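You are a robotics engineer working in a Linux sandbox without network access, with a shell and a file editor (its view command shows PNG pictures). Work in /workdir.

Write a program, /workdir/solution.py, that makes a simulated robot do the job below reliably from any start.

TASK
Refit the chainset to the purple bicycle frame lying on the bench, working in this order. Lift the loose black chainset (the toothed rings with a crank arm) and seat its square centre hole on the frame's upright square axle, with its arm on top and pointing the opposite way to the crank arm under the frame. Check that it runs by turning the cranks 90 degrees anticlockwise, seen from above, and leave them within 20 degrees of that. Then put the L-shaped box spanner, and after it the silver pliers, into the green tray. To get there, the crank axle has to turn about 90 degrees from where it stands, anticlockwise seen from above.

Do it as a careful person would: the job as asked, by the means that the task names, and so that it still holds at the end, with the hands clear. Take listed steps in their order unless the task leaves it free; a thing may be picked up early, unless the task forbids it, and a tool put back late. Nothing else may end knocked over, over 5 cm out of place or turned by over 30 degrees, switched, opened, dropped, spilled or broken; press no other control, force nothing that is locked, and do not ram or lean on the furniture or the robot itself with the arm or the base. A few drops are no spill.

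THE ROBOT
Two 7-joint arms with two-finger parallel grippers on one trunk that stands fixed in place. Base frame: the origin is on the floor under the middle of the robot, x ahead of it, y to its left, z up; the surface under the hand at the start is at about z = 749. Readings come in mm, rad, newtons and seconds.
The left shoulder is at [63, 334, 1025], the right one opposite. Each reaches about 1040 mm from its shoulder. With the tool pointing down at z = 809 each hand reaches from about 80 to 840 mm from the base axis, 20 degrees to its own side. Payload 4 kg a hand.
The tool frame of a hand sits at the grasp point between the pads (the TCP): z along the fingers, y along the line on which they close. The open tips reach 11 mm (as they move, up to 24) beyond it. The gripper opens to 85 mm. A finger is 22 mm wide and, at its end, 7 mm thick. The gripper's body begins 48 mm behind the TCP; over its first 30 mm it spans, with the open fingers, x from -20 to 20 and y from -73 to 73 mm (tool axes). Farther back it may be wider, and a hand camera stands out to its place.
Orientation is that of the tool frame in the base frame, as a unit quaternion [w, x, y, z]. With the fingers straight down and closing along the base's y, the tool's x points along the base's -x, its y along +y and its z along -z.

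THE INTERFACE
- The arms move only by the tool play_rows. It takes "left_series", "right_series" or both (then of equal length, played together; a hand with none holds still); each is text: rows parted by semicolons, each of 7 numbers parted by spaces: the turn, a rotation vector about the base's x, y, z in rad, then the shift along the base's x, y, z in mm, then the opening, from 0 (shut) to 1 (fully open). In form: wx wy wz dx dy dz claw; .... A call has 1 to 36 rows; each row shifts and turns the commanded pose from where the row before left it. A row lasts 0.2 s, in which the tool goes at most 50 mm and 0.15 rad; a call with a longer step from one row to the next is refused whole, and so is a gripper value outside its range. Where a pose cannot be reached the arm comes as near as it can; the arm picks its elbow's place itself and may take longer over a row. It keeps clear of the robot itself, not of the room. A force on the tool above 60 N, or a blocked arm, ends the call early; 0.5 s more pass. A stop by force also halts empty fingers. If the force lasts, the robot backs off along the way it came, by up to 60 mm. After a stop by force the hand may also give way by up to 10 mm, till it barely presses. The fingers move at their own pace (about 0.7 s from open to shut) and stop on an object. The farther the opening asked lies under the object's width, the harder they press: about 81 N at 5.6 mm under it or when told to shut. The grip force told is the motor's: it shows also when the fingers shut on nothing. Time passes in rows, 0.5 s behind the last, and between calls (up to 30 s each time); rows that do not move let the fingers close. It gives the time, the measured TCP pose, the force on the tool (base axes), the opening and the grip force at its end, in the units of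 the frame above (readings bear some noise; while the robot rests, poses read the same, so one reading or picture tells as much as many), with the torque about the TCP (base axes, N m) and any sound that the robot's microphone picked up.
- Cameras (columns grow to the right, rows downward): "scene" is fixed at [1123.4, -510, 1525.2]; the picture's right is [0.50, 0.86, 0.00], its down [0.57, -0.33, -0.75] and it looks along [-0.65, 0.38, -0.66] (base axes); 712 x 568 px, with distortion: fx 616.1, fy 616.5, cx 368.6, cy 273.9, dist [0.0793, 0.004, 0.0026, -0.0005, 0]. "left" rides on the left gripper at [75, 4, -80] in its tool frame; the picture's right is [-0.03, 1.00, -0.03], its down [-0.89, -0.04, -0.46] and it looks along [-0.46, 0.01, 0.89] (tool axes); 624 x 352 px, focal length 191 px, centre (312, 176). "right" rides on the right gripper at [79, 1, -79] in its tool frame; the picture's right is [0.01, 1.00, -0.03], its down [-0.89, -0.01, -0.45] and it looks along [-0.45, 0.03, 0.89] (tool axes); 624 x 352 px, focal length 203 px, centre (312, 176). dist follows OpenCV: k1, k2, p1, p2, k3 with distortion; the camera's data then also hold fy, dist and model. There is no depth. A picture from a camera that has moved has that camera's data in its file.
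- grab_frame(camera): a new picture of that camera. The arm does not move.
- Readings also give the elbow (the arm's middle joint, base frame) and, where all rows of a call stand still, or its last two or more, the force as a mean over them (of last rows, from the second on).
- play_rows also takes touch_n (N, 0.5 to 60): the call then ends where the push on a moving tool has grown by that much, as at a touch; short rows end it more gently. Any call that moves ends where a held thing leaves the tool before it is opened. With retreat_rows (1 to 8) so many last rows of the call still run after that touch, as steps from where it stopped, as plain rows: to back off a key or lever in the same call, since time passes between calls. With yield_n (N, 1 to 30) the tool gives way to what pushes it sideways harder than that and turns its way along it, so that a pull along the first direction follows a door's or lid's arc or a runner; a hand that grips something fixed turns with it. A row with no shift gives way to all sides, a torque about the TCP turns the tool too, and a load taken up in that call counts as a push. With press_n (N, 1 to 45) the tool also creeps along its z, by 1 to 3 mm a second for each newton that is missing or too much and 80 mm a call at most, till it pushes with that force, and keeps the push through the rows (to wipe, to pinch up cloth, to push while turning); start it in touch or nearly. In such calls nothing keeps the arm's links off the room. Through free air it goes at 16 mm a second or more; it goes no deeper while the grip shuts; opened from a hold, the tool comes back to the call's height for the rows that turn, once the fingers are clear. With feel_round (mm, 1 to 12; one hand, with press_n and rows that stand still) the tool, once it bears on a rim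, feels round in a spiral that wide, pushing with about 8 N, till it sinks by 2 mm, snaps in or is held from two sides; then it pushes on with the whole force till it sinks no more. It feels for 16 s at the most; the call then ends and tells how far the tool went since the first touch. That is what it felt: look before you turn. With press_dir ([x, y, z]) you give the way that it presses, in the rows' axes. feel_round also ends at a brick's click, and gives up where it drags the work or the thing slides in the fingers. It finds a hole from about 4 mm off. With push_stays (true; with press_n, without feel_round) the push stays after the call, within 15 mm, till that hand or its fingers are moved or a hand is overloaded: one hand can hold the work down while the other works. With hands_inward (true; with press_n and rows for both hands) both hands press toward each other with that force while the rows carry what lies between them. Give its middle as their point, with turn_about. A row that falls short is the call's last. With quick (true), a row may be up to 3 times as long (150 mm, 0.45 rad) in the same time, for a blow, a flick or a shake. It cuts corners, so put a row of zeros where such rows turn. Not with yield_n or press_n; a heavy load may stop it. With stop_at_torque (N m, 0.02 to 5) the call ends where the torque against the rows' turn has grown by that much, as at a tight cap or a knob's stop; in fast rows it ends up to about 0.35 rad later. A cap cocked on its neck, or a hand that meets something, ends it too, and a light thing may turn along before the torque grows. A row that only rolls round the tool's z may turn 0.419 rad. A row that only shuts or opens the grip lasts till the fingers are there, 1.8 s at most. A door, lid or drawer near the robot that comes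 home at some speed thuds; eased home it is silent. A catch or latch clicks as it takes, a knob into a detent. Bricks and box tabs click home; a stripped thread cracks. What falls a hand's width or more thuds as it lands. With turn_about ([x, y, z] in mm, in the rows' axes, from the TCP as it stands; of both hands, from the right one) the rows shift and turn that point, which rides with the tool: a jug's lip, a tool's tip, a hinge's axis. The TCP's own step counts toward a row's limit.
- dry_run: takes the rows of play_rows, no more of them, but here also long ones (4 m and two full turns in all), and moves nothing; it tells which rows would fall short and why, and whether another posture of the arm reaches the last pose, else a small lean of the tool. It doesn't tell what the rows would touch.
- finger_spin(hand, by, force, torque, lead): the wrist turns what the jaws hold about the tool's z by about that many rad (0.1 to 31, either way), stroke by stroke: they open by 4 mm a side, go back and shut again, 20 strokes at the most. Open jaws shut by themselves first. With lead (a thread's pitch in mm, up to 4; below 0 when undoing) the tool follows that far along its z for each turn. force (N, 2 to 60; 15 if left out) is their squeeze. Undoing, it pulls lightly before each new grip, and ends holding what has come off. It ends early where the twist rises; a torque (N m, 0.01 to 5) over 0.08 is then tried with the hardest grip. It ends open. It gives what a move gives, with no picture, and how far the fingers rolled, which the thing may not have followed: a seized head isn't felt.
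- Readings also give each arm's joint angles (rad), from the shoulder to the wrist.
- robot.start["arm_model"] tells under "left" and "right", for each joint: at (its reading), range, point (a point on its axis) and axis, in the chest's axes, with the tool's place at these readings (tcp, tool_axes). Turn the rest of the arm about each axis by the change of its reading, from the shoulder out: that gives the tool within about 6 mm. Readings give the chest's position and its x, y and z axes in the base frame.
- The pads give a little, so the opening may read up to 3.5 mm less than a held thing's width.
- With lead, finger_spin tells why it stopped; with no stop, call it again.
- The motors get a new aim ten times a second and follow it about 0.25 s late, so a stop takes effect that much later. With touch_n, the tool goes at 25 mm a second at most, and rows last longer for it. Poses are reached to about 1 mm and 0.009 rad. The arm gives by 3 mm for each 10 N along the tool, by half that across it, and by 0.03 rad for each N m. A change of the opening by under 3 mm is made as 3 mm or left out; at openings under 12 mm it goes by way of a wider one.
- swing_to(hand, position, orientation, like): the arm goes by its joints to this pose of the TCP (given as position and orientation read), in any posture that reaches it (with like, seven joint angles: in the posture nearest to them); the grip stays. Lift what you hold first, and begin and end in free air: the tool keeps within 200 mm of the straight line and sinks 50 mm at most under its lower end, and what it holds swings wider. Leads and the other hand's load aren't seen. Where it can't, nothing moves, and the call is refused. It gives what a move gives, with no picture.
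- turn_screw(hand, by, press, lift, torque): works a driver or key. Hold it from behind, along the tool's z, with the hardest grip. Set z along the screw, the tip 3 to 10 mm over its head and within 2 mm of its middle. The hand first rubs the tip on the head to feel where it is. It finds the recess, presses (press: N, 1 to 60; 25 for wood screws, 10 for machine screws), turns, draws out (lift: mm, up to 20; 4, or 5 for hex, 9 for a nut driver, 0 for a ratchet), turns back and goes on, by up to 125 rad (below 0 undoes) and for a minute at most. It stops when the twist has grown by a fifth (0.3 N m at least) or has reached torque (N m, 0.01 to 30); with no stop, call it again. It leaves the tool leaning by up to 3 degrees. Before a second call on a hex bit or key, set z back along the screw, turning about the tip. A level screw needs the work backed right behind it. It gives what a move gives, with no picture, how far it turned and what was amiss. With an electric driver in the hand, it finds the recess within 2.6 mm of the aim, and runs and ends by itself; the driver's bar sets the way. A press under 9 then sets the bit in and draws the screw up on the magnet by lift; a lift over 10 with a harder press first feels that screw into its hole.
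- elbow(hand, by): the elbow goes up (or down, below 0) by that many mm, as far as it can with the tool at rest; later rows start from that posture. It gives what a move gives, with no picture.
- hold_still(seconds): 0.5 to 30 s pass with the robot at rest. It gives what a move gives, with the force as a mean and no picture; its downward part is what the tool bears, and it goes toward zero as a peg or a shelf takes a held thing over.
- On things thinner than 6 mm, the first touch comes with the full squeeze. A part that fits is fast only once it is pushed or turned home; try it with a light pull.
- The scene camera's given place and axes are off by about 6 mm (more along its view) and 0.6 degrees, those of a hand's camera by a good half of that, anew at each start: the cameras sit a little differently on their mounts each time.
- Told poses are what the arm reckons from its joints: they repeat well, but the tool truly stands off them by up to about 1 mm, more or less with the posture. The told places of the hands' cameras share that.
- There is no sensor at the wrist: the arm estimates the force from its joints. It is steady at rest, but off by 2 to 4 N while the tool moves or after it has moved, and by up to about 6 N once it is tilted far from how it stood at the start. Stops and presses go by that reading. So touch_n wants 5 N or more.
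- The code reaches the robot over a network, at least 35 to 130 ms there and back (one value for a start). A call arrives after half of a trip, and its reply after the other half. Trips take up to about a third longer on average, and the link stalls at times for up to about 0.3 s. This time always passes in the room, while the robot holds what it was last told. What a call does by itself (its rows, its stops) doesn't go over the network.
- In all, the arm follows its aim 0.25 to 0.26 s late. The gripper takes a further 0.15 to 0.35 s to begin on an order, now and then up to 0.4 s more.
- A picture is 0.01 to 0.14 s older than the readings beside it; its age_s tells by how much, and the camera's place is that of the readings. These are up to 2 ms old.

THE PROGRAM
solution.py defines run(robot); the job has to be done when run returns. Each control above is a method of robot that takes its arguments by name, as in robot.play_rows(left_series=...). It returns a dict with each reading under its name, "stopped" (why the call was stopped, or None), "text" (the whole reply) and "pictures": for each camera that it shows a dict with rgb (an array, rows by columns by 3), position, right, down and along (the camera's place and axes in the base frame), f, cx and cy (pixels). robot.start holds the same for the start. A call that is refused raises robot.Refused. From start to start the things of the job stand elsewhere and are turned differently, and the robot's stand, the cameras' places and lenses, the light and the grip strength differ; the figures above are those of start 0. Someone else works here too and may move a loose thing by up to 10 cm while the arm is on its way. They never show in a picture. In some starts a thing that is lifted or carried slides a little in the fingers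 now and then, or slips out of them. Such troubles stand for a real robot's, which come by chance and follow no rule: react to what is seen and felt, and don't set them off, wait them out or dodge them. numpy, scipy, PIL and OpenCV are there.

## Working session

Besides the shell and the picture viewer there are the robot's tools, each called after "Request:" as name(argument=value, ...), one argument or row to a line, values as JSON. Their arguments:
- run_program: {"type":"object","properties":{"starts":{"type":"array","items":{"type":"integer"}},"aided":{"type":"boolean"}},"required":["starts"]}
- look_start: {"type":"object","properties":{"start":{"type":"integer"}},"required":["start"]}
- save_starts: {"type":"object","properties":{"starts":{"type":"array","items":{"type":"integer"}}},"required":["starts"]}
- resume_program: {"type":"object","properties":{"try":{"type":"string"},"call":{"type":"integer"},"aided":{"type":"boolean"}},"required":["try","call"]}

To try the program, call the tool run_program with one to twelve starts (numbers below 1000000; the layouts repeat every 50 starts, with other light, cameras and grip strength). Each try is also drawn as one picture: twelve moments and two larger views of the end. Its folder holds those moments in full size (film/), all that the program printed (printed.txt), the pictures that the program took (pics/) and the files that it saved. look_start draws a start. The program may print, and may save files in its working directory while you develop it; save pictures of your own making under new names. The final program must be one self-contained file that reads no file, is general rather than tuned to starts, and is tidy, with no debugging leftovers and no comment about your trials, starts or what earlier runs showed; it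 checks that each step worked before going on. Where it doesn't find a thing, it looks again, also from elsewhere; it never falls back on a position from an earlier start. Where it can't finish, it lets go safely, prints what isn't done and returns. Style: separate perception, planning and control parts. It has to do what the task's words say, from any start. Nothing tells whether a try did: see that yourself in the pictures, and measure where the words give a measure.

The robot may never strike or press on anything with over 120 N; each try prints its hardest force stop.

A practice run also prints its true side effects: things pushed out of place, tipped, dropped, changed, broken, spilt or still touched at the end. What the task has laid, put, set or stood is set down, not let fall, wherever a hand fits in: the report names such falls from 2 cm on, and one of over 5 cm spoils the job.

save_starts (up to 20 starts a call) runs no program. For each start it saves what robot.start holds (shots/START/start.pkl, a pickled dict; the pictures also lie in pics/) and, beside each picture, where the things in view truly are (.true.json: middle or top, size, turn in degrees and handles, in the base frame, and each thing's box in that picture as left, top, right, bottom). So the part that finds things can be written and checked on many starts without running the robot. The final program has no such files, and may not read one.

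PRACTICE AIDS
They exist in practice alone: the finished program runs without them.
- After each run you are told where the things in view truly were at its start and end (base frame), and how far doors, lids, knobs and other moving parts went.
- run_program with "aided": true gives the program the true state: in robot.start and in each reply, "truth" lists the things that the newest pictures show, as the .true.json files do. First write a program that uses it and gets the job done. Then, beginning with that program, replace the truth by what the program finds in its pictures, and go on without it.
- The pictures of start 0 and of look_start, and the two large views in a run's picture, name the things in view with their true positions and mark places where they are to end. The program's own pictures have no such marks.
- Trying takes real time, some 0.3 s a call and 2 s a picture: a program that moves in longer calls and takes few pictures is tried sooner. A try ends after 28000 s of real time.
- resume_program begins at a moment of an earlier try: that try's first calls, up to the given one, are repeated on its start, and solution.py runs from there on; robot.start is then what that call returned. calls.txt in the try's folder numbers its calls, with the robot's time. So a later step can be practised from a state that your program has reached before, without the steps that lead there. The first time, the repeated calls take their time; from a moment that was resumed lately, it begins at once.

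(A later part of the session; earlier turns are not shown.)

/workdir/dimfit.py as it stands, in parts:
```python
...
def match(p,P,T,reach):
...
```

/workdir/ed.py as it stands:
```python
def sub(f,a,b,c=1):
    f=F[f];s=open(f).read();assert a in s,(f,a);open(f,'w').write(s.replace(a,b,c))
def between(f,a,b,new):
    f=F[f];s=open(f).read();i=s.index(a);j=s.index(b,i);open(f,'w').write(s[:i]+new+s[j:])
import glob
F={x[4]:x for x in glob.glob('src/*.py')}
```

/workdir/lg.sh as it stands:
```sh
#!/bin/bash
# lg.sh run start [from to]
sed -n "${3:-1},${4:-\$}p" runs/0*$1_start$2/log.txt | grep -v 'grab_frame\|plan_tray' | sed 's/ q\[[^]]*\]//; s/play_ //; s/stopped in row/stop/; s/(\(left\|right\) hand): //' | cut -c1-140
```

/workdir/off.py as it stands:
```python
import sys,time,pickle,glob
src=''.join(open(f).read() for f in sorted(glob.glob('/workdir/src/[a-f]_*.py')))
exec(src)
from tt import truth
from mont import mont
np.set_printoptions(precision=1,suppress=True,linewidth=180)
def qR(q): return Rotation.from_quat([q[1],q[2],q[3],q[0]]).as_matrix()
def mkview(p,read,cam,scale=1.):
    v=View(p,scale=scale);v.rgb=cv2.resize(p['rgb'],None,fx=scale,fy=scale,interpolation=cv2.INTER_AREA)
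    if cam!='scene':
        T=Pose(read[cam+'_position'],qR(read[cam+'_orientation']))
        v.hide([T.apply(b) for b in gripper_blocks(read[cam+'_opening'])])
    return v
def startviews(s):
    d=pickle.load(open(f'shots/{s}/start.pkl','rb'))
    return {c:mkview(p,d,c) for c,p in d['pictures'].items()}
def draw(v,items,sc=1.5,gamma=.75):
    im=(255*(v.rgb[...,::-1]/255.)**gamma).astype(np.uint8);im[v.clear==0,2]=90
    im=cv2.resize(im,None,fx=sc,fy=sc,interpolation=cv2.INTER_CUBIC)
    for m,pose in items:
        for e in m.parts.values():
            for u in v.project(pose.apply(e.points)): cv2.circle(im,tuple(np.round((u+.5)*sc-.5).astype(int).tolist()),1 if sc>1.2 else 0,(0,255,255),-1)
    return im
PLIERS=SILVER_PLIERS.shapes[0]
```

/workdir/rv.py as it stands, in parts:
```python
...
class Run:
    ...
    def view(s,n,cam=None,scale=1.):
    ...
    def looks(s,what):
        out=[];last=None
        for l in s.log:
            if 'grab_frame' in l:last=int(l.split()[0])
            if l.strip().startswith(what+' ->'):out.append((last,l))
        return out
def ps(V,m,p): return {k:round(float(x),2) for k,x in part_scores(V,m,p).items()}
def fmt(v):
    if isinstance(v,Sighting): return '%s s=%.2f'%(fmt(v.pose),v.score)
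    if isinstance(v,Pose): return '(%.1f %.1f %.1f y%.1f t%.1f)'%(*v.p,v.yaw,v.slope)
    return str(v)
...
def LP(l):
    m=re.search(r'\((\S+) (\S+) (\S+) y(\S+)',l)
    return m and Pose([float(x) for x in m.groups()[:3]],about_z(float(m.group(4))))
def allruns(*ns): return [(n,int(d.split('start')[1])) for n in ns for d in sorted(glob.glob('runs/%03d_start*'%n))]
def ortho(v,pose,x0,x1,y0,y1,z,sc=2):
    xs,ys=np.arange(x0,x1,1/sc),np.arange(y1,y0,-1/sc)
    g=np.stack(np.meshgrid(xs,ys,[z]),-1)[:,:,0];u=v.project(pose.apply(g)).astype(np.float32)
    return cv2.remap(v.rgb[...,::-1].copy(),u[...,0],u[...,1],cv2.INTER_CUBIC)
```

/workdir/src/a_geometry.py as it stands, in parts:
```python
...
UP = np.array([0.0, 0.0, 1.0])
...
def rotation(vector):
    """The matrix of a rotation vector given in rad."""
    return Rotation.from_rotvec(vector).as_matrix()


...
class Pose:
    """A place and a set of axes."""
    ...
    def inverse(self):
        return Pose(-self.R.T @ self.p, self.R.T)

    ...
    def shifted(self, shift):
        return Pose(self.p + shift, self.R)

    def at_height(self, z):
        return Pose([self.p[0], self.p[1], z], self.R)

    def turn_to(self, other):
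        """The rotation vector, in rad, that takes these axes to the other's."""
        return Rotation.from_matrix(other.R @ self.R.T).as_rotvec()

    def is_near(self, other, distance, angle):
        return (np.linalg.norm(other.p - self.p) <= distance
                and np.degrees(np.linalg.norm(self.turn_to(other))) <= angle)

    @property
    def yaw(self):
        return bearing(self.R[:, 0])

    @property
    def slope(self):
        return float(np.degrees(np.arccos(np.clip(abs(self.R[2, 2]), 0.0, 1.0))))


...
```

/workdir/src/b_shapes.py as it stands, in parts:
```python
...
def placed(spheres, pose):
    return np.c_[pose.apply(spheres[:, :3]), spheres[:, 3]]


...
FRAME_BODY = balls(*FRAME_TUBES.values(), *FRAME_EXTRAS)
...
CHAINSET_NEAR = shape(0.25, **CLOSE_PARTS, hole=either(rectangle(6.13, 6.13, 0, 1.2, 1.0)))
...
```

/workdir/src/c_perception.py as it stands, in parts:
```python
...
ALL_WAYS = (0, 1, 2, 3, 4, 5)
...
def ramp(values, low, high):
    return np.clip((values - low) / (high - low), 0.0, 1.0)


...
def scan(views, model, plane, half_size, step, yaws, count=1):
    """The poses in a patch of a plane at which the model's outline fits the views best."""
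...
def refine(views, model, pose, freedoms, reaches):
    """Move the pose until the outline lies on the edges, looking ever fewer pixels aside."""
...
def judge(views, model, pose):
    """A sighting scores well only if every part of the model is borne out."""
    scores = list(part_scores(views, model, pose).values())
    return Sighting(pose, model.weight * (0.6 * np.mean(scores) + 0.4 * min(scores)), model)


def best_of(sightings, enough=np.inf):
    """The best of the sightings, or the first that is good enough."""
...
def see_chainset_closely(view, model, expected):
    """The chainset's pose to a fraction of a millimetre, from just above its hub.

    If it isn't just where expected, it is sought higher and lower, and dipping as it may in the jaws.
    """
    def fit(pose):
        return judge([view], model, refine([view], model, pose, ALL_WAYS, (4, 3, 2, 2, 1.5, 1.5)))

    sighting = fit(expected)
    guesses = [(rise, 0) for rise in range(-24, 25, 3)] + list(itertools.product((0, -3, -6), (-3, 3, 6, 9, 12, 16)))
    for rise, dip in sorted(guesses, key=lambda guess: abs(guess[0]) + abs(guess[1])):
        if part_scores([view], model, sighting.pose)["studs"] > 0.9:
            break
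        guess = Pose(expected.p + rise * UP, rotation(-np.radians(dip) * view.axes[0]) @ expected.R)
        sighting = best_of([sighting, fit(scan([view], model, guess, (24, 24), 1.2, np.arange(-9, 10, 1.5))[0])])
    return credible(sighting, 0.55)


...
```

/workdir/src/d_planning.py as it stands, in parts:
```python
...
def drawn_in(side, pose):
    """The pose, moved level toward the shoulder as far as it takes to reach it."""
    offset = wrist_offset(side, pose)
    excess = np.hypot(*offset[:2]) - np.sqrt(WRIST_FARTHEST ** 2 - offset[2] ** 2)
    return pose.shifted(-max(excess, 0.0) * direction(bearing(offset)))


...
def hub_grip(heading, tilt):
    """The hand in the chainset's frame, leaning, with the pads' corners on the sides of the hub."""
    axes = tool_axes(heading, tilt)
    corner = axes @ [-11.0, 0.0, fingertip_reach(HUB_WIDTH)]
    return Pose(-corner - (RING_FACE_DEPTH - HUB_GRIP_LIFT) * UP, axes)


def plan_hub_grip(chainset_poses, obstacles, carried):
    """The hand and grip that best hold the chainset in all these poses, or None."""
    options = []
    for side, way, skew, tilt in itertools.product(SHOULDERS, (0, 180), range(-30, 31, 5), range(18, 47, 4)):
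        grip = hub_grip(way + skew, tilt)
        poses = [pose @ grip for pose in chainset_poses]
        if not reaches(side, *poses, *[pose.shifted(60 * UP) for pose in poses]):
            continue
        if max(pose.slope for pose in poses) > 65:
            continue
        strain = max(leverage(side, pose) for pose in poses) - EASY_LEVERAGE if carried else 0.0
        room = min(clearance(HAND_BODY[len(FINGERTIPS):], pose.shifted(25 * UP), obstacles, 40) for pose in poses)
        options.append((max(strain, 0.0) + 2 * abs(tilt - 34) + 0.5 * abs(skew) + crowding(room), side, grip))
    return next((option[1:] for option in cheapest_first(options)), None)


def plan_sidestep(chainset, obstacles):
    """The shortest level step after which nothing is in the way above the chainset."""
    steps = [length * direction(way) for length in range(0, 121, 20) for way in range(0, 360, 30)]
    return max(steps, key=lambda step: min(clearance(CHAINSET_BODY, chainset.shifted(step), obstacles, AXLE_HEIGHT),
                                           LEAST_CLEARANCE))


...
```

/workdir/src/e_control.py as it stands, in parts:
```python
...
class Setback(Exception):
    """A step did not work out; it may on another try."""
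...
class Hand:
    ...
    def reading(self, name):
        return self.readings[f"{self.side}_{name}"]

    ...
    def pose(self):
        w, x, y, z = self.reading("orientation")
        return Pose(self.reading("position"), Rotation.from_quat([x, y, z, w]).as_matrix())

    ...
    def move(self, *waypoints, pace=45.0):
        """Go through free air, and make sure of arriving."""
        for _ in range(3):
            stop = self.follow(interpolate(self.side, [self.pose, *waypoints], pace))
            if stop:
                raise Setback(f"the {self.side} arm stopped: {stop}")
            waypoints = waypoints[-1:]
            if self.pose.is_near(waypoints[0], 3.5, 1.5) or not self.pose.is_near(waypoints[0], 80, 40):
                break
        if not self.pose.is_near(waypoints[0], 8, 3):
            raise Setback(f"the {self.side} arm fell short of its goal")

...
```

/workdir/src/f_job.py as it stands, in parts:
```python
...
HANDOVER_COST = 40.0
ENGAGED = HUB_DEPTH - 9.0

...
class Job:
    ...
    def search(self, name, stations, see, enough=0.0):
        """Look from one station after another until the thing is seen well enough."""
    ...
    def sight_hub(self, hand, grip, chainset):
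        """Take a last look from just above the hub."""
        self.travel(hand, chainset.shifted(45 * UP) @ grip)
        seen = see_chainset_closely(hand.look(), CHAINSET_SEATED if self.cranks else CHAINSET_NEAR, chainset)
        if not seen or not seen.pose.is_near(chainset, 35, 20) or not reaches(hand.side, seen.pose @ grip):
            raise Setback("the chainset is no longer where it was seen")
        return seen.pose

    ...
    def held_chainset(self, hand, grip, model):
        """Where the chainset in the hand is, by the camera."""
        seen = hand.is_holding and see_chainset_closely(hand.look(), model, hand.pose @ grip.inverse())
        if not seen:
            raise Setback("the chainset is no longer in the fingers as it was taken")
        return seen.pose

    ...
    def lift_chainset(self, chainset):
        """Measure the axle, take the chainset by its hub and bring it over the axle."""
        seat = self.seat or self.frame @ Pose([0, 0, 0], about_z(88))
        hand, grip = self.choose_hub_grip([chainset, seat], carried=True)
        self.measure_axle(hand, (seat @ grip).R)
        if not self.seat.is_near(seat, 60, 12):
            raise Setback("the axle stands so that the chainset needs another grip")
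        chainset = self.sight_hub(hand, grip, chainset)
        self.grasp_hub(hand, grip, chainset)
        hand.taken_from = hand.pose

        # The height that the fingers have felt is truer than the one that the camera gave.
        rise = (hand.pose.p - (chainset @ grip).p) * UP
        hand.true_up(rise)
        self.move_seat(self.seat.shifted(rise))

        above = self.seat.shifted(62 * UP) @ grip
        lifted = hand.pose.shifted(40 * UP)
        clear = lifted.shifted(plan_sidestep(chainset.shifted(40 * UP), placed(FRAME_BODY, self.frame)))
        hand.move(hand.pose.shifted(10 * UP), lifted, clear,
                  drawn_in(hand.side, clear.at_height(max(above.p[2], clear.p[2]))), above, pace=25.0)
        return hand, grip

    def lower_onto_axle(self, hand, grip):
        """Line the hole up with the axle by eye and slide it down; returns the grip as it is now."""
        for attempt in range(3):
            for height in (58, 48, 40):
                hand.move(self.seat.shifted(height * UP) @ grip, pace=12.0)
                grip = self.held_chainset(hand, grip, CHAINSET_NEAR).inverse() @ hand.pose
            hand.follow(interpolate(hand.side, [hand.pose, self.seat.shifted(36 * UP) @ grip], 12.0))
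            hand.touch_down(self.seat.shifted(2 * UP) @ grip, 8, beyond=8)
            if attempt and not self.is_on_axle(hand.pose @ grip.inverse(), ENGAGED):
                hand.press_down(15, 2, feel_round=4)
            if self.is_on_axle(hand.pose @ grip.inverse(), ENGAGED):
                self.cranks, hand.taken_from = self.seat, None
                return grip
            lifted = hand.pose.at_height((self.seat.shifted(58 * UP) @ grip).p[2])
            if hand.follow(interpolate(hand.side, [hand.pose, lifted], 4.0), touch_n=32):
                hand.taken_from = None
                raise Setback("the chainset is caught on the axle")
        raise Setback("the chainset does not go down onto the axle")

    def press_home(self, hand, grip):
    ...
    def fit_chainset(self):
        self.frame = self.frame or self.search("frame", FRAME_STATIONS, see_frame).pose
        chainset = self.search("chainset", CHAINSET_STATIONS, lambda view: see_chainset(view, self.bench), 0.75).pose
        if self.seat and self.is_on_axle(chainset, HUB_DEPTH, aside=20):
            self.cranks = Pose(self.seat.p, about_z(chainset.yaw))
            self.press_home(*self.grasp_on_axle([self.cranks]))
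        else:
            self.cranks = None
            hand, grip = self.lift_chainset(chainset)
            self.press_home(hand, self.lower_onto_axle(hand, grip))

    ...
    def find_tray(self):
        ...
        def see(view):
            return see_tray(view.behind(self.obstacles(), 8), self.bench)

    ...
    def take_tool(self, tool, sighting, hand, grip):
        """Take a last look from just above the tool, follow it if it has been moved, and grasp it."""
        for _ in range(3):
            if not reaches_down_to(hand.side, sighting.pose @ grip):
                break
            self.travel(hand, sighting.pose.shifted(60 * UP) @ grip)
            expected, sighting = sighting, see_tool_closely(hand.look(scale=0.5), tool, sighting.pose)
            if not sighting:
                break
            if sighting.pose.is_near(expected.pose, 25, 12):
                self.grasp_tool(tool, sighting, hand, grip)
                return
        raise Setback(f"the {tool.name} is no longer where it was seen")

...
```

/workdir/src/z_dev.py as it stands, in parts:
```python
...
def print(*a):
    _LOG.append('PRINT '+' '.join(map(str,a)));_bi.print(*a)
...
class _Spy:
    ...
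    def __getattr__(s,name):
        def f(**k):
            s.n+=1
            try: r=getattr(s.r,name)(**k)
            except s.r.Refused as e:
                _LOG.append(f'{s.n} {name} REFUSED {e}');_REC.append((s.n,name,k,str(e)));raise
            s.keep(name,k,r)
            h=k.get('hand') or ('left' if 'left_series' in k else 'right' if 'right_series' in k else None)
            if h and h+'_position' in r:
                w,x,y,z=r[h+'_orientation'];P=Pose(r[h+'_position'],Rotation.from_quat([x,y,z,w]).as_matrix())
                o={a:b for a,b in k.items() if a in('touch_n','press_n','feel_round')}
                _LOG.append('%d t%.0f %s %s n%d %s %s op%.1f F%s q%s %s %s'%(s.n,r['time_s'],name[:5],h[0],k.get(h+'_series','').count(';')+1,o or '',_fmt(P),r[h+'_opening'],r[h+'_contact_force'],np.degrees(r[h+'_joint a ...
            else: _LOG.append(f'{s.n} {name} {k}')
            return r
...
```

View /workdir/runs/024_start73/film.png

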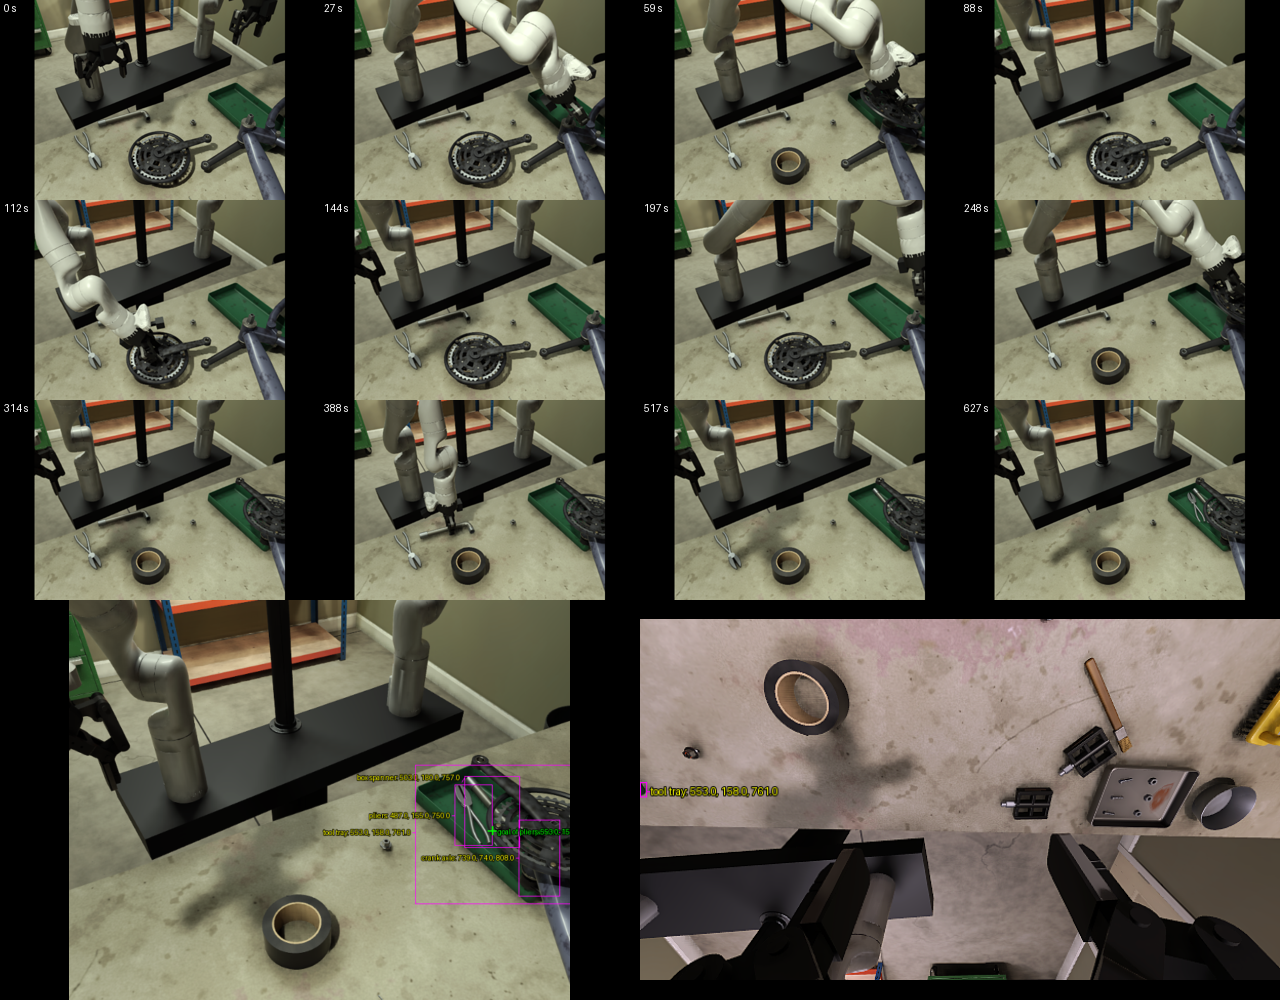

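```bash
cd /workdir && cat > t14.py <<'E'
from rv import *
r=Run(24,73);ims=[]
for c in (19,27):
    ims.append(draw(r.view(c),[],1.3))
r2=Run(16,23)
for c,l in r2.looks('see_chainset_closely')[:2]: ims.append(draw(r2.view(c),[],1.3));print(l)
cv2.imwrite('v/a.png',np.vstack([np.hstack(ims[:2]),np.hstack(ims[2:])]))
for n in (24,25,26,54,55,56,57): print(r.log[[i for i,l in enumerate(r.log) if l.startswith('%d t'%n)][0]])
print(r.rec[25][2]['right_series'].replace('0000','')[:1500]);print(r.rec[25][3]['text'][:600]);print(r.rec[55][3]['text'][:600])
E
python3 t14.py; ./lg.sh 16 23 5 36; ./lg.sh 24 73 96 160 | grep -A14 'op36.5' 
```

```text
    see_chainset_closely -> (555.6 -286.3 811.4 y72.3 t0.3) s=0.89  0.7s
    see_chainset_closely -> (665.6 -9.1 987.6 y82.7 t0.4) s=0.86  0.1s
24 t48 play_ r n2  (554.4 -288.8 838.5 y67.7 t33.4) op36.5 F[0.3, -1.4, 3.5] q[-38, 45, -34, 105, -18, 32, 96]  
25 t54 play_ r n22  (663.8 -11.8 1008.5 y77.2 t34.0) op36.0 F[0.7, -1.5, -8.1] q[1, 45, -30, 61, -8, 59, 61]  
26 t54 play_ r n2  (663.6 -12.4 1005.9 y77.8 t34.0) op36.0 F[0.5, -0.6, -7.2] q[1, 45, -31, 61, -8, 59, 61]  
54 t114 play_ r n2  (552.4 -296.2 838.6 y63.5 t33.6) op36.5 F[0.8, -1.6, 1.3] q[-38, 44, -34, 106, -21, 30, 96]  
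55 t119 play_ r n23  (668.2 -18.3 1023.4 y75.2 t33.5) op36.0 F[-5.1, -19.2, 11.7] q[2, 43, -28, 62, -8, 58, 58]  
56 t120 play_ r n2  (668.7 -18.8 1022.9 y75.4 t33.7) op36.0 F[-8.2, -33.4, 28.9] q[2, 43, -29, 61, -8, 59, 58]  
57 t121 play_ r n2  (658.3 6.6 983.5 y75.0 t33.9) op36.0 F[-3.2, -13.0, -2.0] q[3, 47, -29, 63, -9, 56, 59]  
0.0 0.0 0.0 0.0 0.0 10.0 0.0; 0.0 0.0 0.0 0.0 0.0 15.0 0.0; 0.0 0.0 0.0 0.0 0.0 15.0 0.0; 0.0 0.0 0.0 0.0 0.0 21.86611 0.0; 0.0 0.0 0.0 0.0 0.0 21.86611 0.0; 0.0 0.0 0.0 0.0 0.0 21.86611 0.0; 0.0 0.0 0.0 0.0 0.0 21.86611 0.0; 0.0 0.0 0.0 0.0 0.0 21.86611 0.0; 0.0 0.0 0.0 0.0 0.0 21.86611 0.0; 0.00058 -0.00077 0.01408 9.09391 23.07519 0.0 0.0; 0.00059 -0.00077 0.01408 9.09391 23.07519 0.0 0.0; 0.00060 -0.00076 0.01408 9.09391 23.07519 0.0 0.0; 0.00061 -0.00075 0.01408 9.09391 23.07519 0.0 0.0; 0.00062 -0.00074 0.01408 9.09391 23.07519 0.0 0.0; 0.00063 -0.00073 0.01408 9.09391 23.07519 0.0 0.0; 0.00064 -0.00072 0.01408 9.09391 23.07519 0.0 0.0; 0.00065 -0.00071 0.01408 9.09391 23.07519 0.0 0.0; 0.00066 -0.00070 0.01408 9.09391 23.07519 0.0 0.0; 0.00067 -0.00069 0.01408 9.09391 23.07519 0.0 0.0; 0.00068 -0.00068 0.01408 9.09391 23.07519 0.0 0.0; 0.00069 -0.00067 0.01408 9.09391 23.07519 0.0 0.0; 0.0 0.0 0.0 0.0 0.0 0.0 0.0
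time_s: 53.5
left_position: [500.6, 561.3, 1150.6]
left_orientation: [-0.001, 1.0, -0.001, 0.002]
left_contact_force: [0.2, -1.4, -0.3]
left_torque: [0.15, 0.02, -0.02]
left_opening: 85.1
left_grasp_force: 0.1
left_joint angles: [-0.152, 0.496, 0.682, 0.941, -0.312, 1.787, 0.702]
left_elbow: [260.1, 367.1, 1393.0]
right_position: [663.8, -11.8, 1008.5]
right_orientation: [-0.183, 0.747, 0.597, 0.228]
right_contact_force: [0.7, -1.5, -8.1]
right_torque: [0.4, 0.25, 0.28]
right_opening: 36.0
right_grasp_force: 35.9
right_joint angles: [0.017, 0.787, -0.532, 1.068, -0.145, 1.026, 1.058]
right_elb
time_s: 119.0
left_position: [499.4, 559.2, 1150.7]
left_orientation: [-0.002, 1.0, 0.0, -0.002]
left_contact_force: [0.8, -1.0, 0.6]
left_torque: [0.21, 0.05, 0.14]
left_opening: 85.1
left_grasp_force: 0.1
left_joint angles: [-0.154, 0.497, 0.668, 0.937, -0.302, 1.794, 0.693]
left_elbow: [261.1, 368.0, 1393.0]
right_position: [668.2, -18.3, 1023.4]
right_orientation: [-0.166, 0.761, 0.581, 0.236]
right_contact_force: [-5.1, -19.2, 11.7]
right_torque: [0.02, -0.1, -0.16]
right_opening: 36.0
right_grasp_force: 38.7
right_joint angles: [0.033, 0.749, -0.496, 1.075, -0.147, 1.014, 1.011]
right_el
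4 t13 l n12  (599.1 240.7 1130.4 y-90.0 t27.0) op85.2 F[-0.9, 0.1, 0.4]  
    see_frame -> (662.8 -8.1 942.0 y-6.9 t0.0) s=0.43  0.5s
6 t16 l n9  (570.0 -61.0 1099.0 y-74.9 t26.8) op85.2 F[-0.3, 1.2, -1.2]  
    see_chainset -> (556.0 -283.1 823.9 y73.2 t1.3) s=0.92  1.5s
    plan_hub_grip -> [right (-3.5 0.3 17.9 y-5.0 t34.0)]  0.0s
8 t22 l n17  (500.0 561.0 1150.7 y0.1 t0.2) op85.2 F[0.1, 0.6, -0.5]  
9 t26 r n19  (631.0 -134.5 1001.3 y76.1 t33.9) op85.2 F[-1.6, -1.5, 0.7]  
11 t28 r n5  (692.7 -56.2 1002.5 y76.1 t34.0) op85.2 F[-1.5, -1.7, 0.5]  
13 t29 r n4  (662.5 -8.5 992.8 y76.2 t34.1) op85.2 F[-1.1, -0.9, 0.4]  
    see_axle -> (666.5 -7.0 920.9 y-97.7 t0.0) s=0.98  1.3s
15 t35 r n15  (665.4 -2.4 992.9 y-13.9 t34.3) op85.2 F[-0.7, -4.2, 1.7]  
NOTE second -90 (667.6 -9.4 920.9 y-97.7 t0.0) s=0.79
17 t37 r n8  (665.9 -7.1 999.9 y31.4 t24.9) op85.2 F[-1.1, -1.3, 1.3]  
18 t40 r n12  (554.5 -285.1 886.6 y68.6 t33.1) op85.2 F[0.1, -0.4, 1.8]  
    see_chainset_closely -> (555.6 -286.3 811.4 y72.3 t0.3) s=0.89  0.7s
20 t42 r n2  (554.9 -290.4 859.3 y67.2 t34.1) op85.2 F[-1.5, -1.4, 1.4]  
21 t44 r n2  (554.8 -290.3 859.3 y67.2 t34.1) op53.3 F[-1.5, -1.4, 1.5]  
22 t46 r n27 {'touch_n': 6} (554.2 -289.5 835.7 y67.4 t34.3) op53.3 F[-1.5, -2.0, 1.7] stop 10 the force on  
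23 t48 r n22 {'touch_n': 10} (554.4 -290.0 835.6 y67.4 t34.3) op53.3 F[-2.0, -3.2, 2.2] stop 5 the force on t 
24 t49 r n1  (554.1 -289.4 837.1 y67.4 t34.3) op53.3 F[-1.5, -2.1, 0.2]  
25 t51 r n2  (553.7 -289.5 838.1 y67.1 t34.3) op36.3 F[-1.8, -2.0, 4.2]  
26 t56 r n21  (665.4 -12.7 1008.4 y77.1 t33.9) op36.3 F[-0.7, 0.1, -7.1]  
27 t57 r n2  (665.0 -12.3 1006.1 y77.5 t34.0) op36.3 F[-1.6, -0.4, -6.8]  
    see_chainset_closely -> (665.6 -9.1 987.6 y82.7 t0.4) s=0.86  0.1s
```

View /workdir/v/a.png

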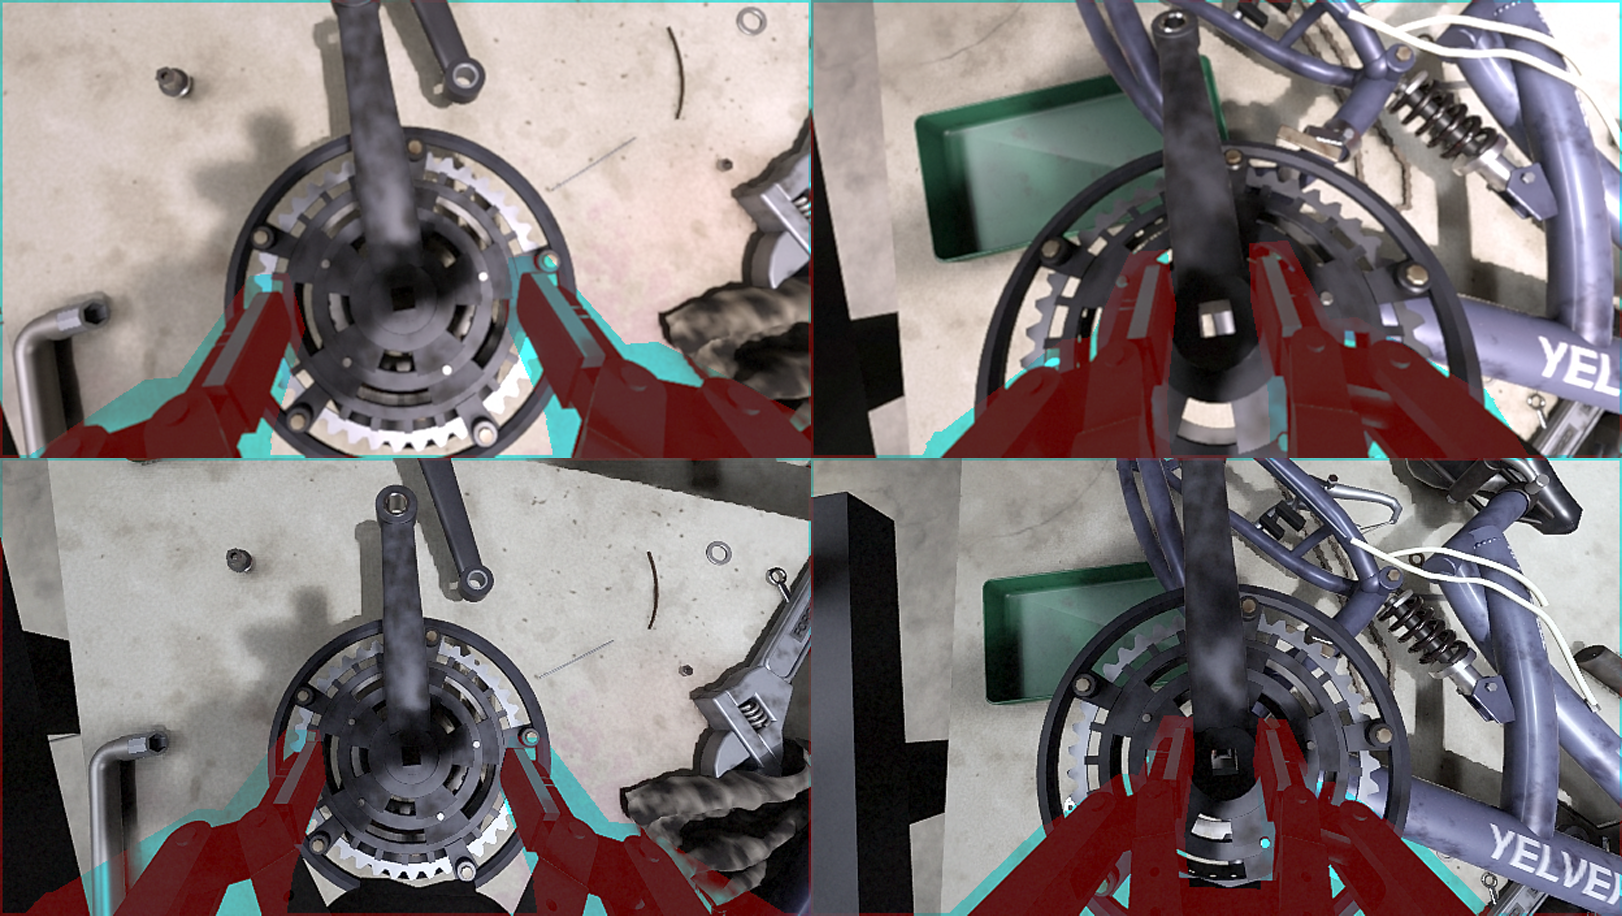

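```bash
cd /workdir && cat > t15.py <<'E'
from rv import *
rows=[]
for n,s in allruns(13,15,16,18,23,24):
    r=Run(n,s);L=r.log;out=[]
    for i,l in enumerate(L):
        if 'Done: seating' in l: break
        m=re.match(r'(\d+) t\d+ play_ (.) n(\d+)  .* op3[4-8]',l)
        if m and int(m.group(3))>15 and re.match(r'(\d+) t\d+ play_ (.) n2  .* op3[4-8]',L[i-1]) and ' n1 ' in L[i-2]:
            c=int(m.group(1));side='left' if m.group(2)=='l' else 'right';d=r.rec[c][3];d0=r.rec[c-4][3] if side+'_torque' in r.rec[c-4][3] else r.rec[c-3][3]
            sl=[re.search(r' t(\S+)\)',x).group(1) for x in L[i:i+12] if 'see_chainset_closely -> (' in x or 'rejected' in x]
            g=[x for x in L[:i] if 'plan_hub_grip' in x][-1]
            out.append((d[side+'_grasp_force'],n,s,re.search(r'\[(\w+) .* (y\S+ t\S+)\)',g).groups(),d[side+'_opening'],round(d[side+'_contact_force'][2]-d0[side+'_contact_force'][2],1),sl))
    rows+=out
for x in sorted(rows): print(*x)
E
python3 t15.py
```

```text
30.6 23 66 ('right', 'y-30.0 t46.0') 35.7 -8.6 ['6.1', '0.4', '0.2']
31.2 24 66 ('right', 'y-30.0 t46.0') 35.7 -8.2 ['4.5', '0.4', '0.2']
31.8 16 18 ('right', 'y-30.0 t46.0') 35.5 -8.0 ['0.2', '0.0', '0.0']
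34.7 15 12 ('right', 'y-30.0 t46.0') 35.7 -8.9 ['0.9', '0.3', '0.2']
35.9 24 73 ('right', 'y-5.0 t34.0') 36.0 -9.2 ['9.2']
37.3 24 73 ('right', 'y-25.0 t46.0') 35.5 -9.2 ['15.9', '0.8', '0.1']
38.7 24 73 ('right', 'y-5.0 t34.0') 36.0 11.0 []
39.6 16 22 ('left', 'y-150.0 t46.0') 35.7 -8.7 ['0.3', '0.1', '0.1']
39.6 23 51 ('left', 'y-150.0 t42.0') 35.6 -6.9 ['0.7', '0.3', '0.2']
39.6 24 63 ('right', 'y-5.0 t34.0') 36.3 -9.3 ['0.4', '0.3', '0.1']
39.8 23 50 ('right', 'y-30.0 t46.0') 35.5 -6.2 ['0.7', '0.1', '0.3']
39.8 24 50 ('right', 'y-30.0 t46.0') 35.5 -7.3 ['3.8', '0.3', '0.1']
39.9 23 63 ('right', 'y-5.0 t34.0') 36.3 -7.1 ['0.4', '0.4', '0.1']
40.8 16 21 ('right', 'y-30.0 t46.0') 35.5 -9.5 ['0.7', '0.1', '0.3']
42.6 16 23 ('right', 'y-5.0 t34.0') 36.3 -8.8 ['0.4', '0.8', '0.2']
42.6 23 59 ('right', 'y-5.0 t34.0') 36.3 -8.0 ['1.0', '0.2', '0.1']
43.1 24 59 ('right', 'y-5.0 t34.0') 35.9 -9.4 ['2.2', '0.1', '0.2']
43.7 13 2 ('right', 'y-30.0 t46.0') 35.5 -8.8 ['2.6', '0.4', '0.1']
44.2 15 15 ('left', 'y-150.0 t46.0') 35.6 -8.0 ['0.3', '0.3', '0.4']
45.4 16 61 ('left', 'y-150.0 t42.0') 35.7 -8.9 ['0.2', '0.5', '0.2']
46.6 15 13 ('right', 'y-5.0 t34.0') 36.4 -9.4 ['0.2', '0.3', '0.2']
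47.0 16 25 ('left', 'y-150.0 t46.0') 35.6 -8.7 ['0.7', '0.3', '0.1']
47.1 16 65 ('left', 'y-150.0 t42.0') 35.6 -9.3 ['0.5', '0.3', '0.2']
47.7 23 72 ('left', 'y-150.0 t46.0') 35.6 -7.7 ['0.5', '0.1', '0.1']
47.9 24 72 ('left', 'y-150.0 t46.0') 35.6 -7.0 ['0.5', '0.1', '0.1']
48.5 16 24 ('right', 'y-30.0 t46.0') 35.6 -9.2 ['0.4', '0.2', '0.2']
49.5 13 37 ('left', 'y-150.0 t46.0') 35.6 -10.0 ['0.5', '0.3', '0.3']
52.5 24 54 ('right', 'y-30.0 t46.0') 35.6 -8.3 ['0.6', '0.2', '0.2']
54.1 15 14 ('right', 'y-30.0 t46.0') 35.6 -6.6 ['0.3', '0.1', '0.0']
56.3 16 16 ('right', 'y-30.0 t46.0') 35.5 -9.1 ['0.3', '0.1', '0.2']
56.8 15 9 ('right', 'y-5.0 t34.0') 36.0 -7.0 ['3.4', '0.1', '0.0']
57.1 15 7 ('left', 'y-150.0 t46.0') 35.6 -8.8 ['5.7', '0.3', '0.3']
59.3 18 36 ('left', 'y-150.0 t46.0') 35.6 -7.8 ['0.4', '0.2', '0.1']
59.5 16 20 ('right', 'y-30.0 t46.0') 35.5 -8.3 ['1.0', '1.0', '0.5']
61.4 18 26 ('right', 'y-30.0 t46.0') 35.6 -9.3 ['2.5', '0.3', '0.4']
61.7 23 56 ('left', 'y-150.0 t46.0') 35.6 -7.3 ['4.1', '3.8', '0.8']
63.5 15 6 ('left', 'y-150.0 t46.0') 35.6 -8.2 ['0.6', '0.4', '0.4']
64.4 15 11 ('right', 'y15.0 t46.0') 36.9 -6.0 ['0.5', '0.3', '0.6']
65.2 16 17 ('left', 'y-150.0 t46.0') 35.6 -8.9 ['0.4', '0.1', '0.1']
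65.4 15 11 ('left', 'y-150.0 t42.0') 35.6 -6.5 []
67.6 13 5 ('left', 'y-150.0 t46.0') 35.6 -8.4 ['2.3', '0.3', '0.4']
67.8 24 52 ('right', 'y-30.0 t46.0') 35.6 -9.1 ['0.3', '0.4', '0.1']
72.0 18 27 ('right', 'y-30.0 t46.0') 35.6 -9.2 ['0.2', '0.0', '0.0']
73.4 18 33 ('right', 'y-30.0 t42.0') 35.6 -9.8 ['0.6', '0.4', '0.5']
74.0 15 8 ('left', 'y-150.0 t46.0') 35.6 -8.9 ['0.7', '0.9', '0.6']
75.7 18 32 ('right', 'y-30.0 t46.0') 35.5 -8.6 ['1.2', '0.6', '0.2']
76.2 16 19 ('left', 'y-150.0 t38.0') 35.5 -8.1 ['4.2', '0.6', '0.3']
79.0 13 0 ('right', 'y-30.0 t46.0') 35.7 -7.4 ['0.6', '0.1', '0.1']
79.7 18 31 ('right', 'y-30.0 t38.0') 35.6 -7.3 ['0.8', '0.3', '0.2']
81.4 13 29 ('left', 'y-150.0 t46.0') 35.6 -7.6 ['1.8', '0.2', '0.0']
84.2 18 34 ('right', 'y-30.0 t46.0') 35.6 -7.7 ['3.5', '0.4', '0.2']
84.9 18 28 ('right', 'y-30.0 t42.0') 35.5 -7.1 ['0.2', '0.2', '0.4']
87.7 18 39 ('right', 'y-30.0 t38.0') 35.6 -8.1 ['0.8', '0.1', '0.5']
89.8 23 53 ('right', 'y-30.0 t46.0') 35.6 -9.4 ['0.3', '0.1', '0.4']
92.2 18 30 ('right', 'y-30.0 t46.0') 35.7 -9.1 ['0.3', '0.1', '0.2']
92.6 18 38 ('right', 'y-30.0 t38.0') 35.6 -9.5 ['0.4', '0.1', '0.2']
93.3 13 4 ('right', 'y-30.0 t46.0') 35.5 -8.8 ['0.2', '0.1', '0.1']
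96.5 15 10 ('right', 'y-15.0 t34.0') 36.7 -10.3 ['0.2', '0.2', '0.6']
```

```bash
cd /workdir && cat > t16.py <<'E'
from rv import *
r=Run(24,73)
def tr(c,grip):
    v=r.view(c);ex=v.hand@grip;res=[]
    for dip in range(0,42,3):
      for rise in (0,-4):
        g=Pose(ex.p+rise*UP,rotation(-np.radians(dip)*v.axes[0])@ex.R)
        p=refine([v],CHAINSET_NEAR,scan([v],CHAINSET_NEAR,g,(24,24),1.2,np.arange(-9,10,1.5))[0],ALL_WAYS,(4,3,2,2,1.5,1.5))
        s=judge([v],CHAINSET_NEAR,p);res.append(s);print(c,dip,rise,fmt(s),ps([v],CHAINSET_NEAR,p),(p.p-ex.p)) if s.score>.5 else 0
    return draw(v,[(CHAINSET_NEAR,best_of(res).pose)],1.3)
a=tr(27,hub_grip(-5,34))
c=[c for c,l in r.looks('see_chainset_closely') if 't15.9' in l][0]
b=tr(c,hub_grip(-25,46))
cv2.imwrite('v/a.png',np.hstack([a,b]))
E
python3 t16.py; ./lg.sh 24 73 | grep -B6 -A22 't15.9'
```

```text
27 9 -4 (663.4 -26.9 991.9 y75.6 t13.2) s=0.54 {'ring': 0.9, 'studs': 0.45, 'hole': 0.45} [ -1.9 -21.3   2.7]
27 21 -4 (663.9 -18.8 989.1 y80.4 t19.7) s=0.59 {'ring': 0.92, 'studs': 0.47, 'hole': 0.61} [ -1.5 -13.3  -0. ]
27 24 0 (664.0 -18.8 989.1 y84.4 t19.7) s=0.55 {'ring': 0.91, 'studs': 0.4, 'hole': 0.64} [ -1.4 -13.3  -0. ]
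27 24 -4 (664.3 -15.4 987.9 y82.0 t22.0) s=0.84 {'ring': 0.98, 'studs': 0.76, 'hole': 0.93} [-1.  -9.8 -1.2]
27 27 -4 (664.3 -15.4 987.9 y82.0 t22.0) s=0.84 {'ring': 0.98, 'studs': 0.76, 'hole': 0.93} [-1.  -9.8 -1.2]
112 t236 r n2  (545.9 -304.3 867.9 y37.5 t46.0) op53.1 F[0.7, -1.4, 1.2]  
113 t239 r n27 {'touch_n': 6} (544.2 -303.7 835.6 y37.2 t45.7) op53.1 F[-1.4, -2.1, 3.3] stop 14 the force on  
114 t240 r n1  (544.8 -304.3 837.2 y37.2 t45.7) op53.1 F[0.0, -1.7, -0.2]  
115 t242 r n2  (544.8 -304.6 837.6 y37.4 t45.7) op36.0 F[0.8, -0.8, 0.1]  
116 t248 r n27  (692.6 68.0 1007.9 y44.2 t45.5) op35.5 F[1.1, -1.2, -8.0]  
117 t250 r n2  (693.3 67.6 1005.1 y44.7 t46.2) op35.5 F[0.2, -0.7, -8.0]  
    see_chainset_closely -> (700.5 74.7 987.7 y74.0 t15.9) s=0.82  3.6s
119 t255 r n4  (688.5 63.2 991.2 y40.9 t62.0) op35.5 F[1.0, -1.2, -9.2]  
    see_chainset_closely -> (699.2 72.9 977.4 y69.9 t0.8) s=0.80  3.6s
121 t259 r n2  (687.7 64.5 982.9 y40.6 t62.9) op35.5 F[0.1, -2.1, -8.2]  
    see_chainset_closely -> (698.3 74.4 969.3 y69.3 t0.1) s=0.78  3.8s
123 t264 r n2  (688.5 62.9 979.5 y40.2 t62.9) op35.5 F[0.1, -0.6, -7.6]  
124 t267 r n16 {'touch_n': 8} (688.3 63.7 945.9 y40.3 t63.4) op35.5 F[-0.1, -3.0, -2.8] stop 15 the force on  
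125 t271 r n15 {'press_n': 44} (688.2 63.7 942.2 y41.0 t66.3) op35.5 F[-11.7, -10.4, 34.6]  snap
126 t274 r n10 {'press_n': 6} (689.1 64.1 943.1 y40.5 t63.5) op35.5 F[2.2, -0.3, -2.5]  
    see_chainset_closely -> (699.8 73.7 931.2 y69.8 t0.4) s=0.88  3.6s
NOTE seated snap [0.7 0.4 1.5]
128 t279 r n2  (689.1 64.1 943.1 y40.9 t63.4) op51.2 F[0.0, -3.2, 0.4]  
129 t281 r n4  (689.0 63.2 1032.6 y40.8 t63.1) op51.2 F[0.0, -1.2, -0.4]  
130 t283 r n2  (688.5 63.6 1032.6 y41.0 t63.1) op85.1 F[0.3, -1.8, -0.5]  
PRINT Done: seating the chainset
    plan_hub_grip -> [left (3.4 0.6 17.9 y-170.0 t34.0)]  0.0s
131 t287 r n19  (499.7 -560.6 1149.4 y-0.3 t0.2) op85.1 F[0.6, -0.8, 3.1]  
132 t292 l n22  (700.5 76.4 991.8 y-100.0 t33.8) op85.1 F[0.9, -1.8, -1.8]  
    see_chainset_closely -> (701.4 75.2 930.3 y70.0 t0.3) s=0.94  0.1s
134 t293 l n2  (699.7 76.1 978.8 y-100.1 t33.9) op85.1 F[0.7, -0.9, -1.4]  
135 t295 l n2  (699.8 76.2 978.3 y-100.1 t33.9) op53.1 F[0.3, -0.1, -1.8]  
136 t298 l n27 {'touch_n': 6} (700.3 77.3 946.3 y-100.1 t33.9) op53.1 F[0.4, -0.8, 0.5] stop 14 the force on t 
137 t299 l n1  (700.3 77.4 948.4 y-100.1 t33.9) op53.1 F[1.9, -2.2, -1.0]  
```

```bash
cd /workdir && python3 - <<'E'
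from ed import *
sub('c','''    guesses = [(rise, 0) for rise in range(-24, 25, 3)] + list(itertools.product((0, -3, -6), (-3, 3, 6, 9, 12, 16)))
''','''    guesses = {(rise, 0) for rise in range(-24, 25, 3)} | set(itertools.product((0, -3, -6), range(-3, 31, 3)))
''')
sub('d','''        options.append((max(strain, 0.0) + 2 * abs(tilt - 34) + 0.5''','''        options.append((max(strain, 0.0) + 2 * abs(tilt - best_tilt) + 0.5''')
sub('d','''    """The hand and grip that best hold the chainset in all these poses, or None."""
    options = []
''','''    """The hand and grip that best hold the chainset in all these poses, or None.

    A carried chainset may tip in the jaws until its rim meets the hand, so that hand leans low.
    """
    options, best_tilt = [], 46 if carried else 34
''')
sub('e','''            waypoints = waypoints[-1:]
''','''            if self.is_pushed:
                raise Setback(f"the {self.side} arm has met something")
            waypoints = waypoints[-1:]
''')
sub('e','''    @property
    def is_contorted''','''    @property
    def is_pushed(self):
        x, y, z = self.reading("contact_force")
        return np.linalg.norm([x, y, max(z, 0.0)]) > 15

    @property
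    def is_contorted''')
between('f','        above = self.seat.shifted(62 * UP) @ grip','    def lower_onto_axle','''        lifted = hand.pose.shifted(40 * UP)
        clear = lifted.shifted(plan_sidestep(chainset.shifted(40 * UP), placed(FRAME_BODY, self.frame)))
        height = max((self.seat.shifted(OVER_AXLE * UP) @ grip).p[2], clear.p[2])
        hand.move(hand.pose.shifted(10 * UP), lifted, clear, drawn_in(hand.side, clear.at_height(height)), pace=25.0)
        return hand, grip

    def bring_over_axle(self, hand, grip):
        """Carry the chainset across, higher if it is tipping in the jaws; returns the grip as it is now."""
        chainset = self.held_chainset(hand, grip, CHAINSET_NEAR)
        grip = chainset.inverse() @ hand.pose
        above = self.seat.shifted((OVER_AXLE + 50 * ramp(chainset.slope, 2, 8)) * UP)
        hand.move(*[drawn_in(hand.side, pose @ grip) for pose in (chainset.at_height(above.p[2]), above)], pace=25.0)
        return self.held_chainset(hand, grip, CHAINSET_NEAR).inverse() @ hand.pose

''')
sub('f','''take the chainset by its hub and bring it over the axle."""''','''then take the chainset by its hub and lift it higher than that."""''')
sub('f','''            self.press_home(hand, self.lower_onto_axle(hand, grip))''','''            grip = self.bring_over_axle(hand, grip)
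            self.press_home(hand, self.lower_onto_axle(hand, grip))''')
sub('f','for height in (58, 48, 40):','for height in (52, 40):')
sub('f','self.seat.shifted(58 * UP) @ grip).p[2])','self.seat.shifted(52 * UP) @ grip).p[2])')
sub('f','ENGAGED =','OVER_AXLE = 62.0\nENGAGED =')
E
cat > t17.py <<'E'
from rv import *
def after(r,txt,what,k=0):
    i=[i for i,l in enumerate(r.log) if txt in l][0]
    n=max(int(l.split()[0]) for l in r.log[:i] if l[:1].isdigit())
    return [(c,l) for c,l in r.looks(what) if c>n][k]
ims=[]
for s,txt,what,k,cx,cy in [(50,'FORCED S','see_tool',0,413,-229),(50,'FORCED S','see_tool',2,413,-229),(63,'row 15/18','see_tray',0,356,48),(63,'FORCED Pright','see_tray',0,370,0),(63,'FORCED Pright','see_tool_closely',0,388,-60),(72,'row 15/20','see_tray',0,541,130),(66,'row 20/26','see_tray',0,480,130),(52,'row 20/28','see_tray',0,480,130)]:
    r=Run(24,s);c,l=after(r,txt,what,k);v=r.view(c);z=LP(r.looks('see_tray')[0][1]).p[2]
    im=ortho(v,Pose([cx,cy,z]),-190,190,-190,190,12,1);im=(255*(im/255.)**.75).astype(np.uint8);cv2.putText(im,f'{s} {c}',(5,15),0,.5,(0,255,255),2);ims.append(im);print(s,c,l)
cv2.imwrite('v/a.png',np.vstack([np.hstack(ims[:4]),np.hstack(ims[4:])]))
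E
python3 t17.py; ./lg.sh 24 72 | grep -A14 'row 15/20'; ./lg.sh 24 59 | grep -B3 -A22 'FORCED Pright'
```

```text
50 74     see_tool -> None  1.0s
50 79     see_tool -> None  1.0s
63 92     see_tray -> (356.7 47.1 745.1 y81.1 t0.0) s=0.98  0.2s
63 152     see_tray -> (357.1 46.8 745.1 y81.1 t0.0) s=0.92  0.2s
63 155     see_tool_closely -> (403.8 -28.0 745.1 y75.9 t0.0) s=0.82  1.6s
72 109     see_tray -> (542.1 176.0 743.8 y2.2 t0.0) s=0.96  0.2s
66 92     see_tray -> (541.1 279.5 756.4 y163.2 t0.0) s=0.95  0.2s
52 145     see_tray -> (483.3 381.7 757.2 y76.2 t0.0) s=0.85  0.2s
PRINT Setback: the right arm stopped: FORCED S row 15/20
102 t199 l n2  (500.1 561.0 1149.3 y-0.0 t0.2) op85.3 F[0.1, 0.1, -0.2]  
103 t200 r n2  (470.6 144.8 862.3 y169.6 t0.1) op0.0 F[0.1, -0.2, 1.6]  
104 t201 r n2  (470.5 144.8 862.3 y169.6 t0.1) op15.8 F[0.1, -0.1, 1.5]  
105 t203 r n4  (471.0 145.3 952.4 y169.6 t0.0) op15.8 F[0.1, 0.6, -1.6]  
106 t205 r n2  (471.0 145.3 952.3 y169.6 t0.1) op85.3 F[0.0, 0.6, -1.5]  
107 t211 r n28  (500.1 -561.2 1149.8 y-0.3 t0.4) op85.3 F[0.0, -1.0, 1.0]  
108 t214 l n10  (539.7 237.2 1129.5 y0.0 t0.1) op85.3 F[-0.4, -0.4, 1.1]  
    see_tray -> (542.1 176.0 743.8 y2.2 t0.0) s=0.96  0.2s
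    rejected (369.7 -351.5 743.8 y92.7 t0.0) s=0.39
    see_tool -> None  1.0s
    rejected (449.6 138.6 746.8 y7.8 t0.0) s=0.33
    see_tool_in_tray -> None  0.4s
111 t217 l n5  (500.4 150.4 1120.0 y0.0 t0.1) op85.3 F[-0.7, 0.2, 0.7]  
    see_tool -> (537.0 177.4 743.8 y-14.0 t0.0) s=0.77  1.0s
120 t254 r n2  (330.1 -552.5 773.2 y-49.8 t0.1) op20.4 F[0.9, 1.2, 0.2]  
121 t262 r n27  (304.6 71.7 863.8 y-34.9 t0.3) op30.9 F[0.9, 0.4, -0.3]  thud, thud
122 t263 r n2  (304.6 71.7 864.7 y-34.9 t0.3) op0.0 F[1.0, 0.0, -0.8]  
PRINT Setback: the right arm stopped: FORCED Pright row 22/36
123 t264 l n2  (499.8 560.9 1149.5 y0.0 t0.1) op84.8 F[-0.2, 0.0, -0.3]  
124 t265 r n2  (304.6 71.7 864.7 y-34.9 t0.3) op0.0 F[1.1, 0.0, -0.6]  
125 t267 r n2  (304.6 71.7 864.7 y-34.9 t0.3) op16.0 F[1.1, -0.2, -0.6]  
126 t268 r n4  (304.8 72.1 954.9 y-34.9 t0.3) op16.0 F[1.6, 0.6, -0.1]  
127 t270 r n2  (304.9 72.1 954.7 y-34.9 t0.3) op85.3 F[1.5, 0.6, -0.2]  
128 t275 r n21  (499.1 -560.3 1149.6 y-0.1 t0.3) op85.3 F[-0.3, 0.3, -0.3]  
129 t277 l n9  (469.4 265.4 1129.8 y0.0 t0.1) op84.8 F[0.2, 0.7, -0.8]  
    see_tray -> (470.2 205.6 746.0 y150.0 t0.0) s=0.90  0.2s
    rejected (410.6 207.6 746.0 y-38.5 t0.0) s=0.59
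    see_tool -> None  7.2s
    see_tool_in_tray -> (477.9 159.6 749.0 y-29.3 t0.0) s=0.75  2.9s
PRINT Done: putting the pliers into the tray
132 t290 l n9  (500.6 560.8 1149.5 y-0.1 t0.2) op84.8 F[0.3, 0.5, -0.5]  
```

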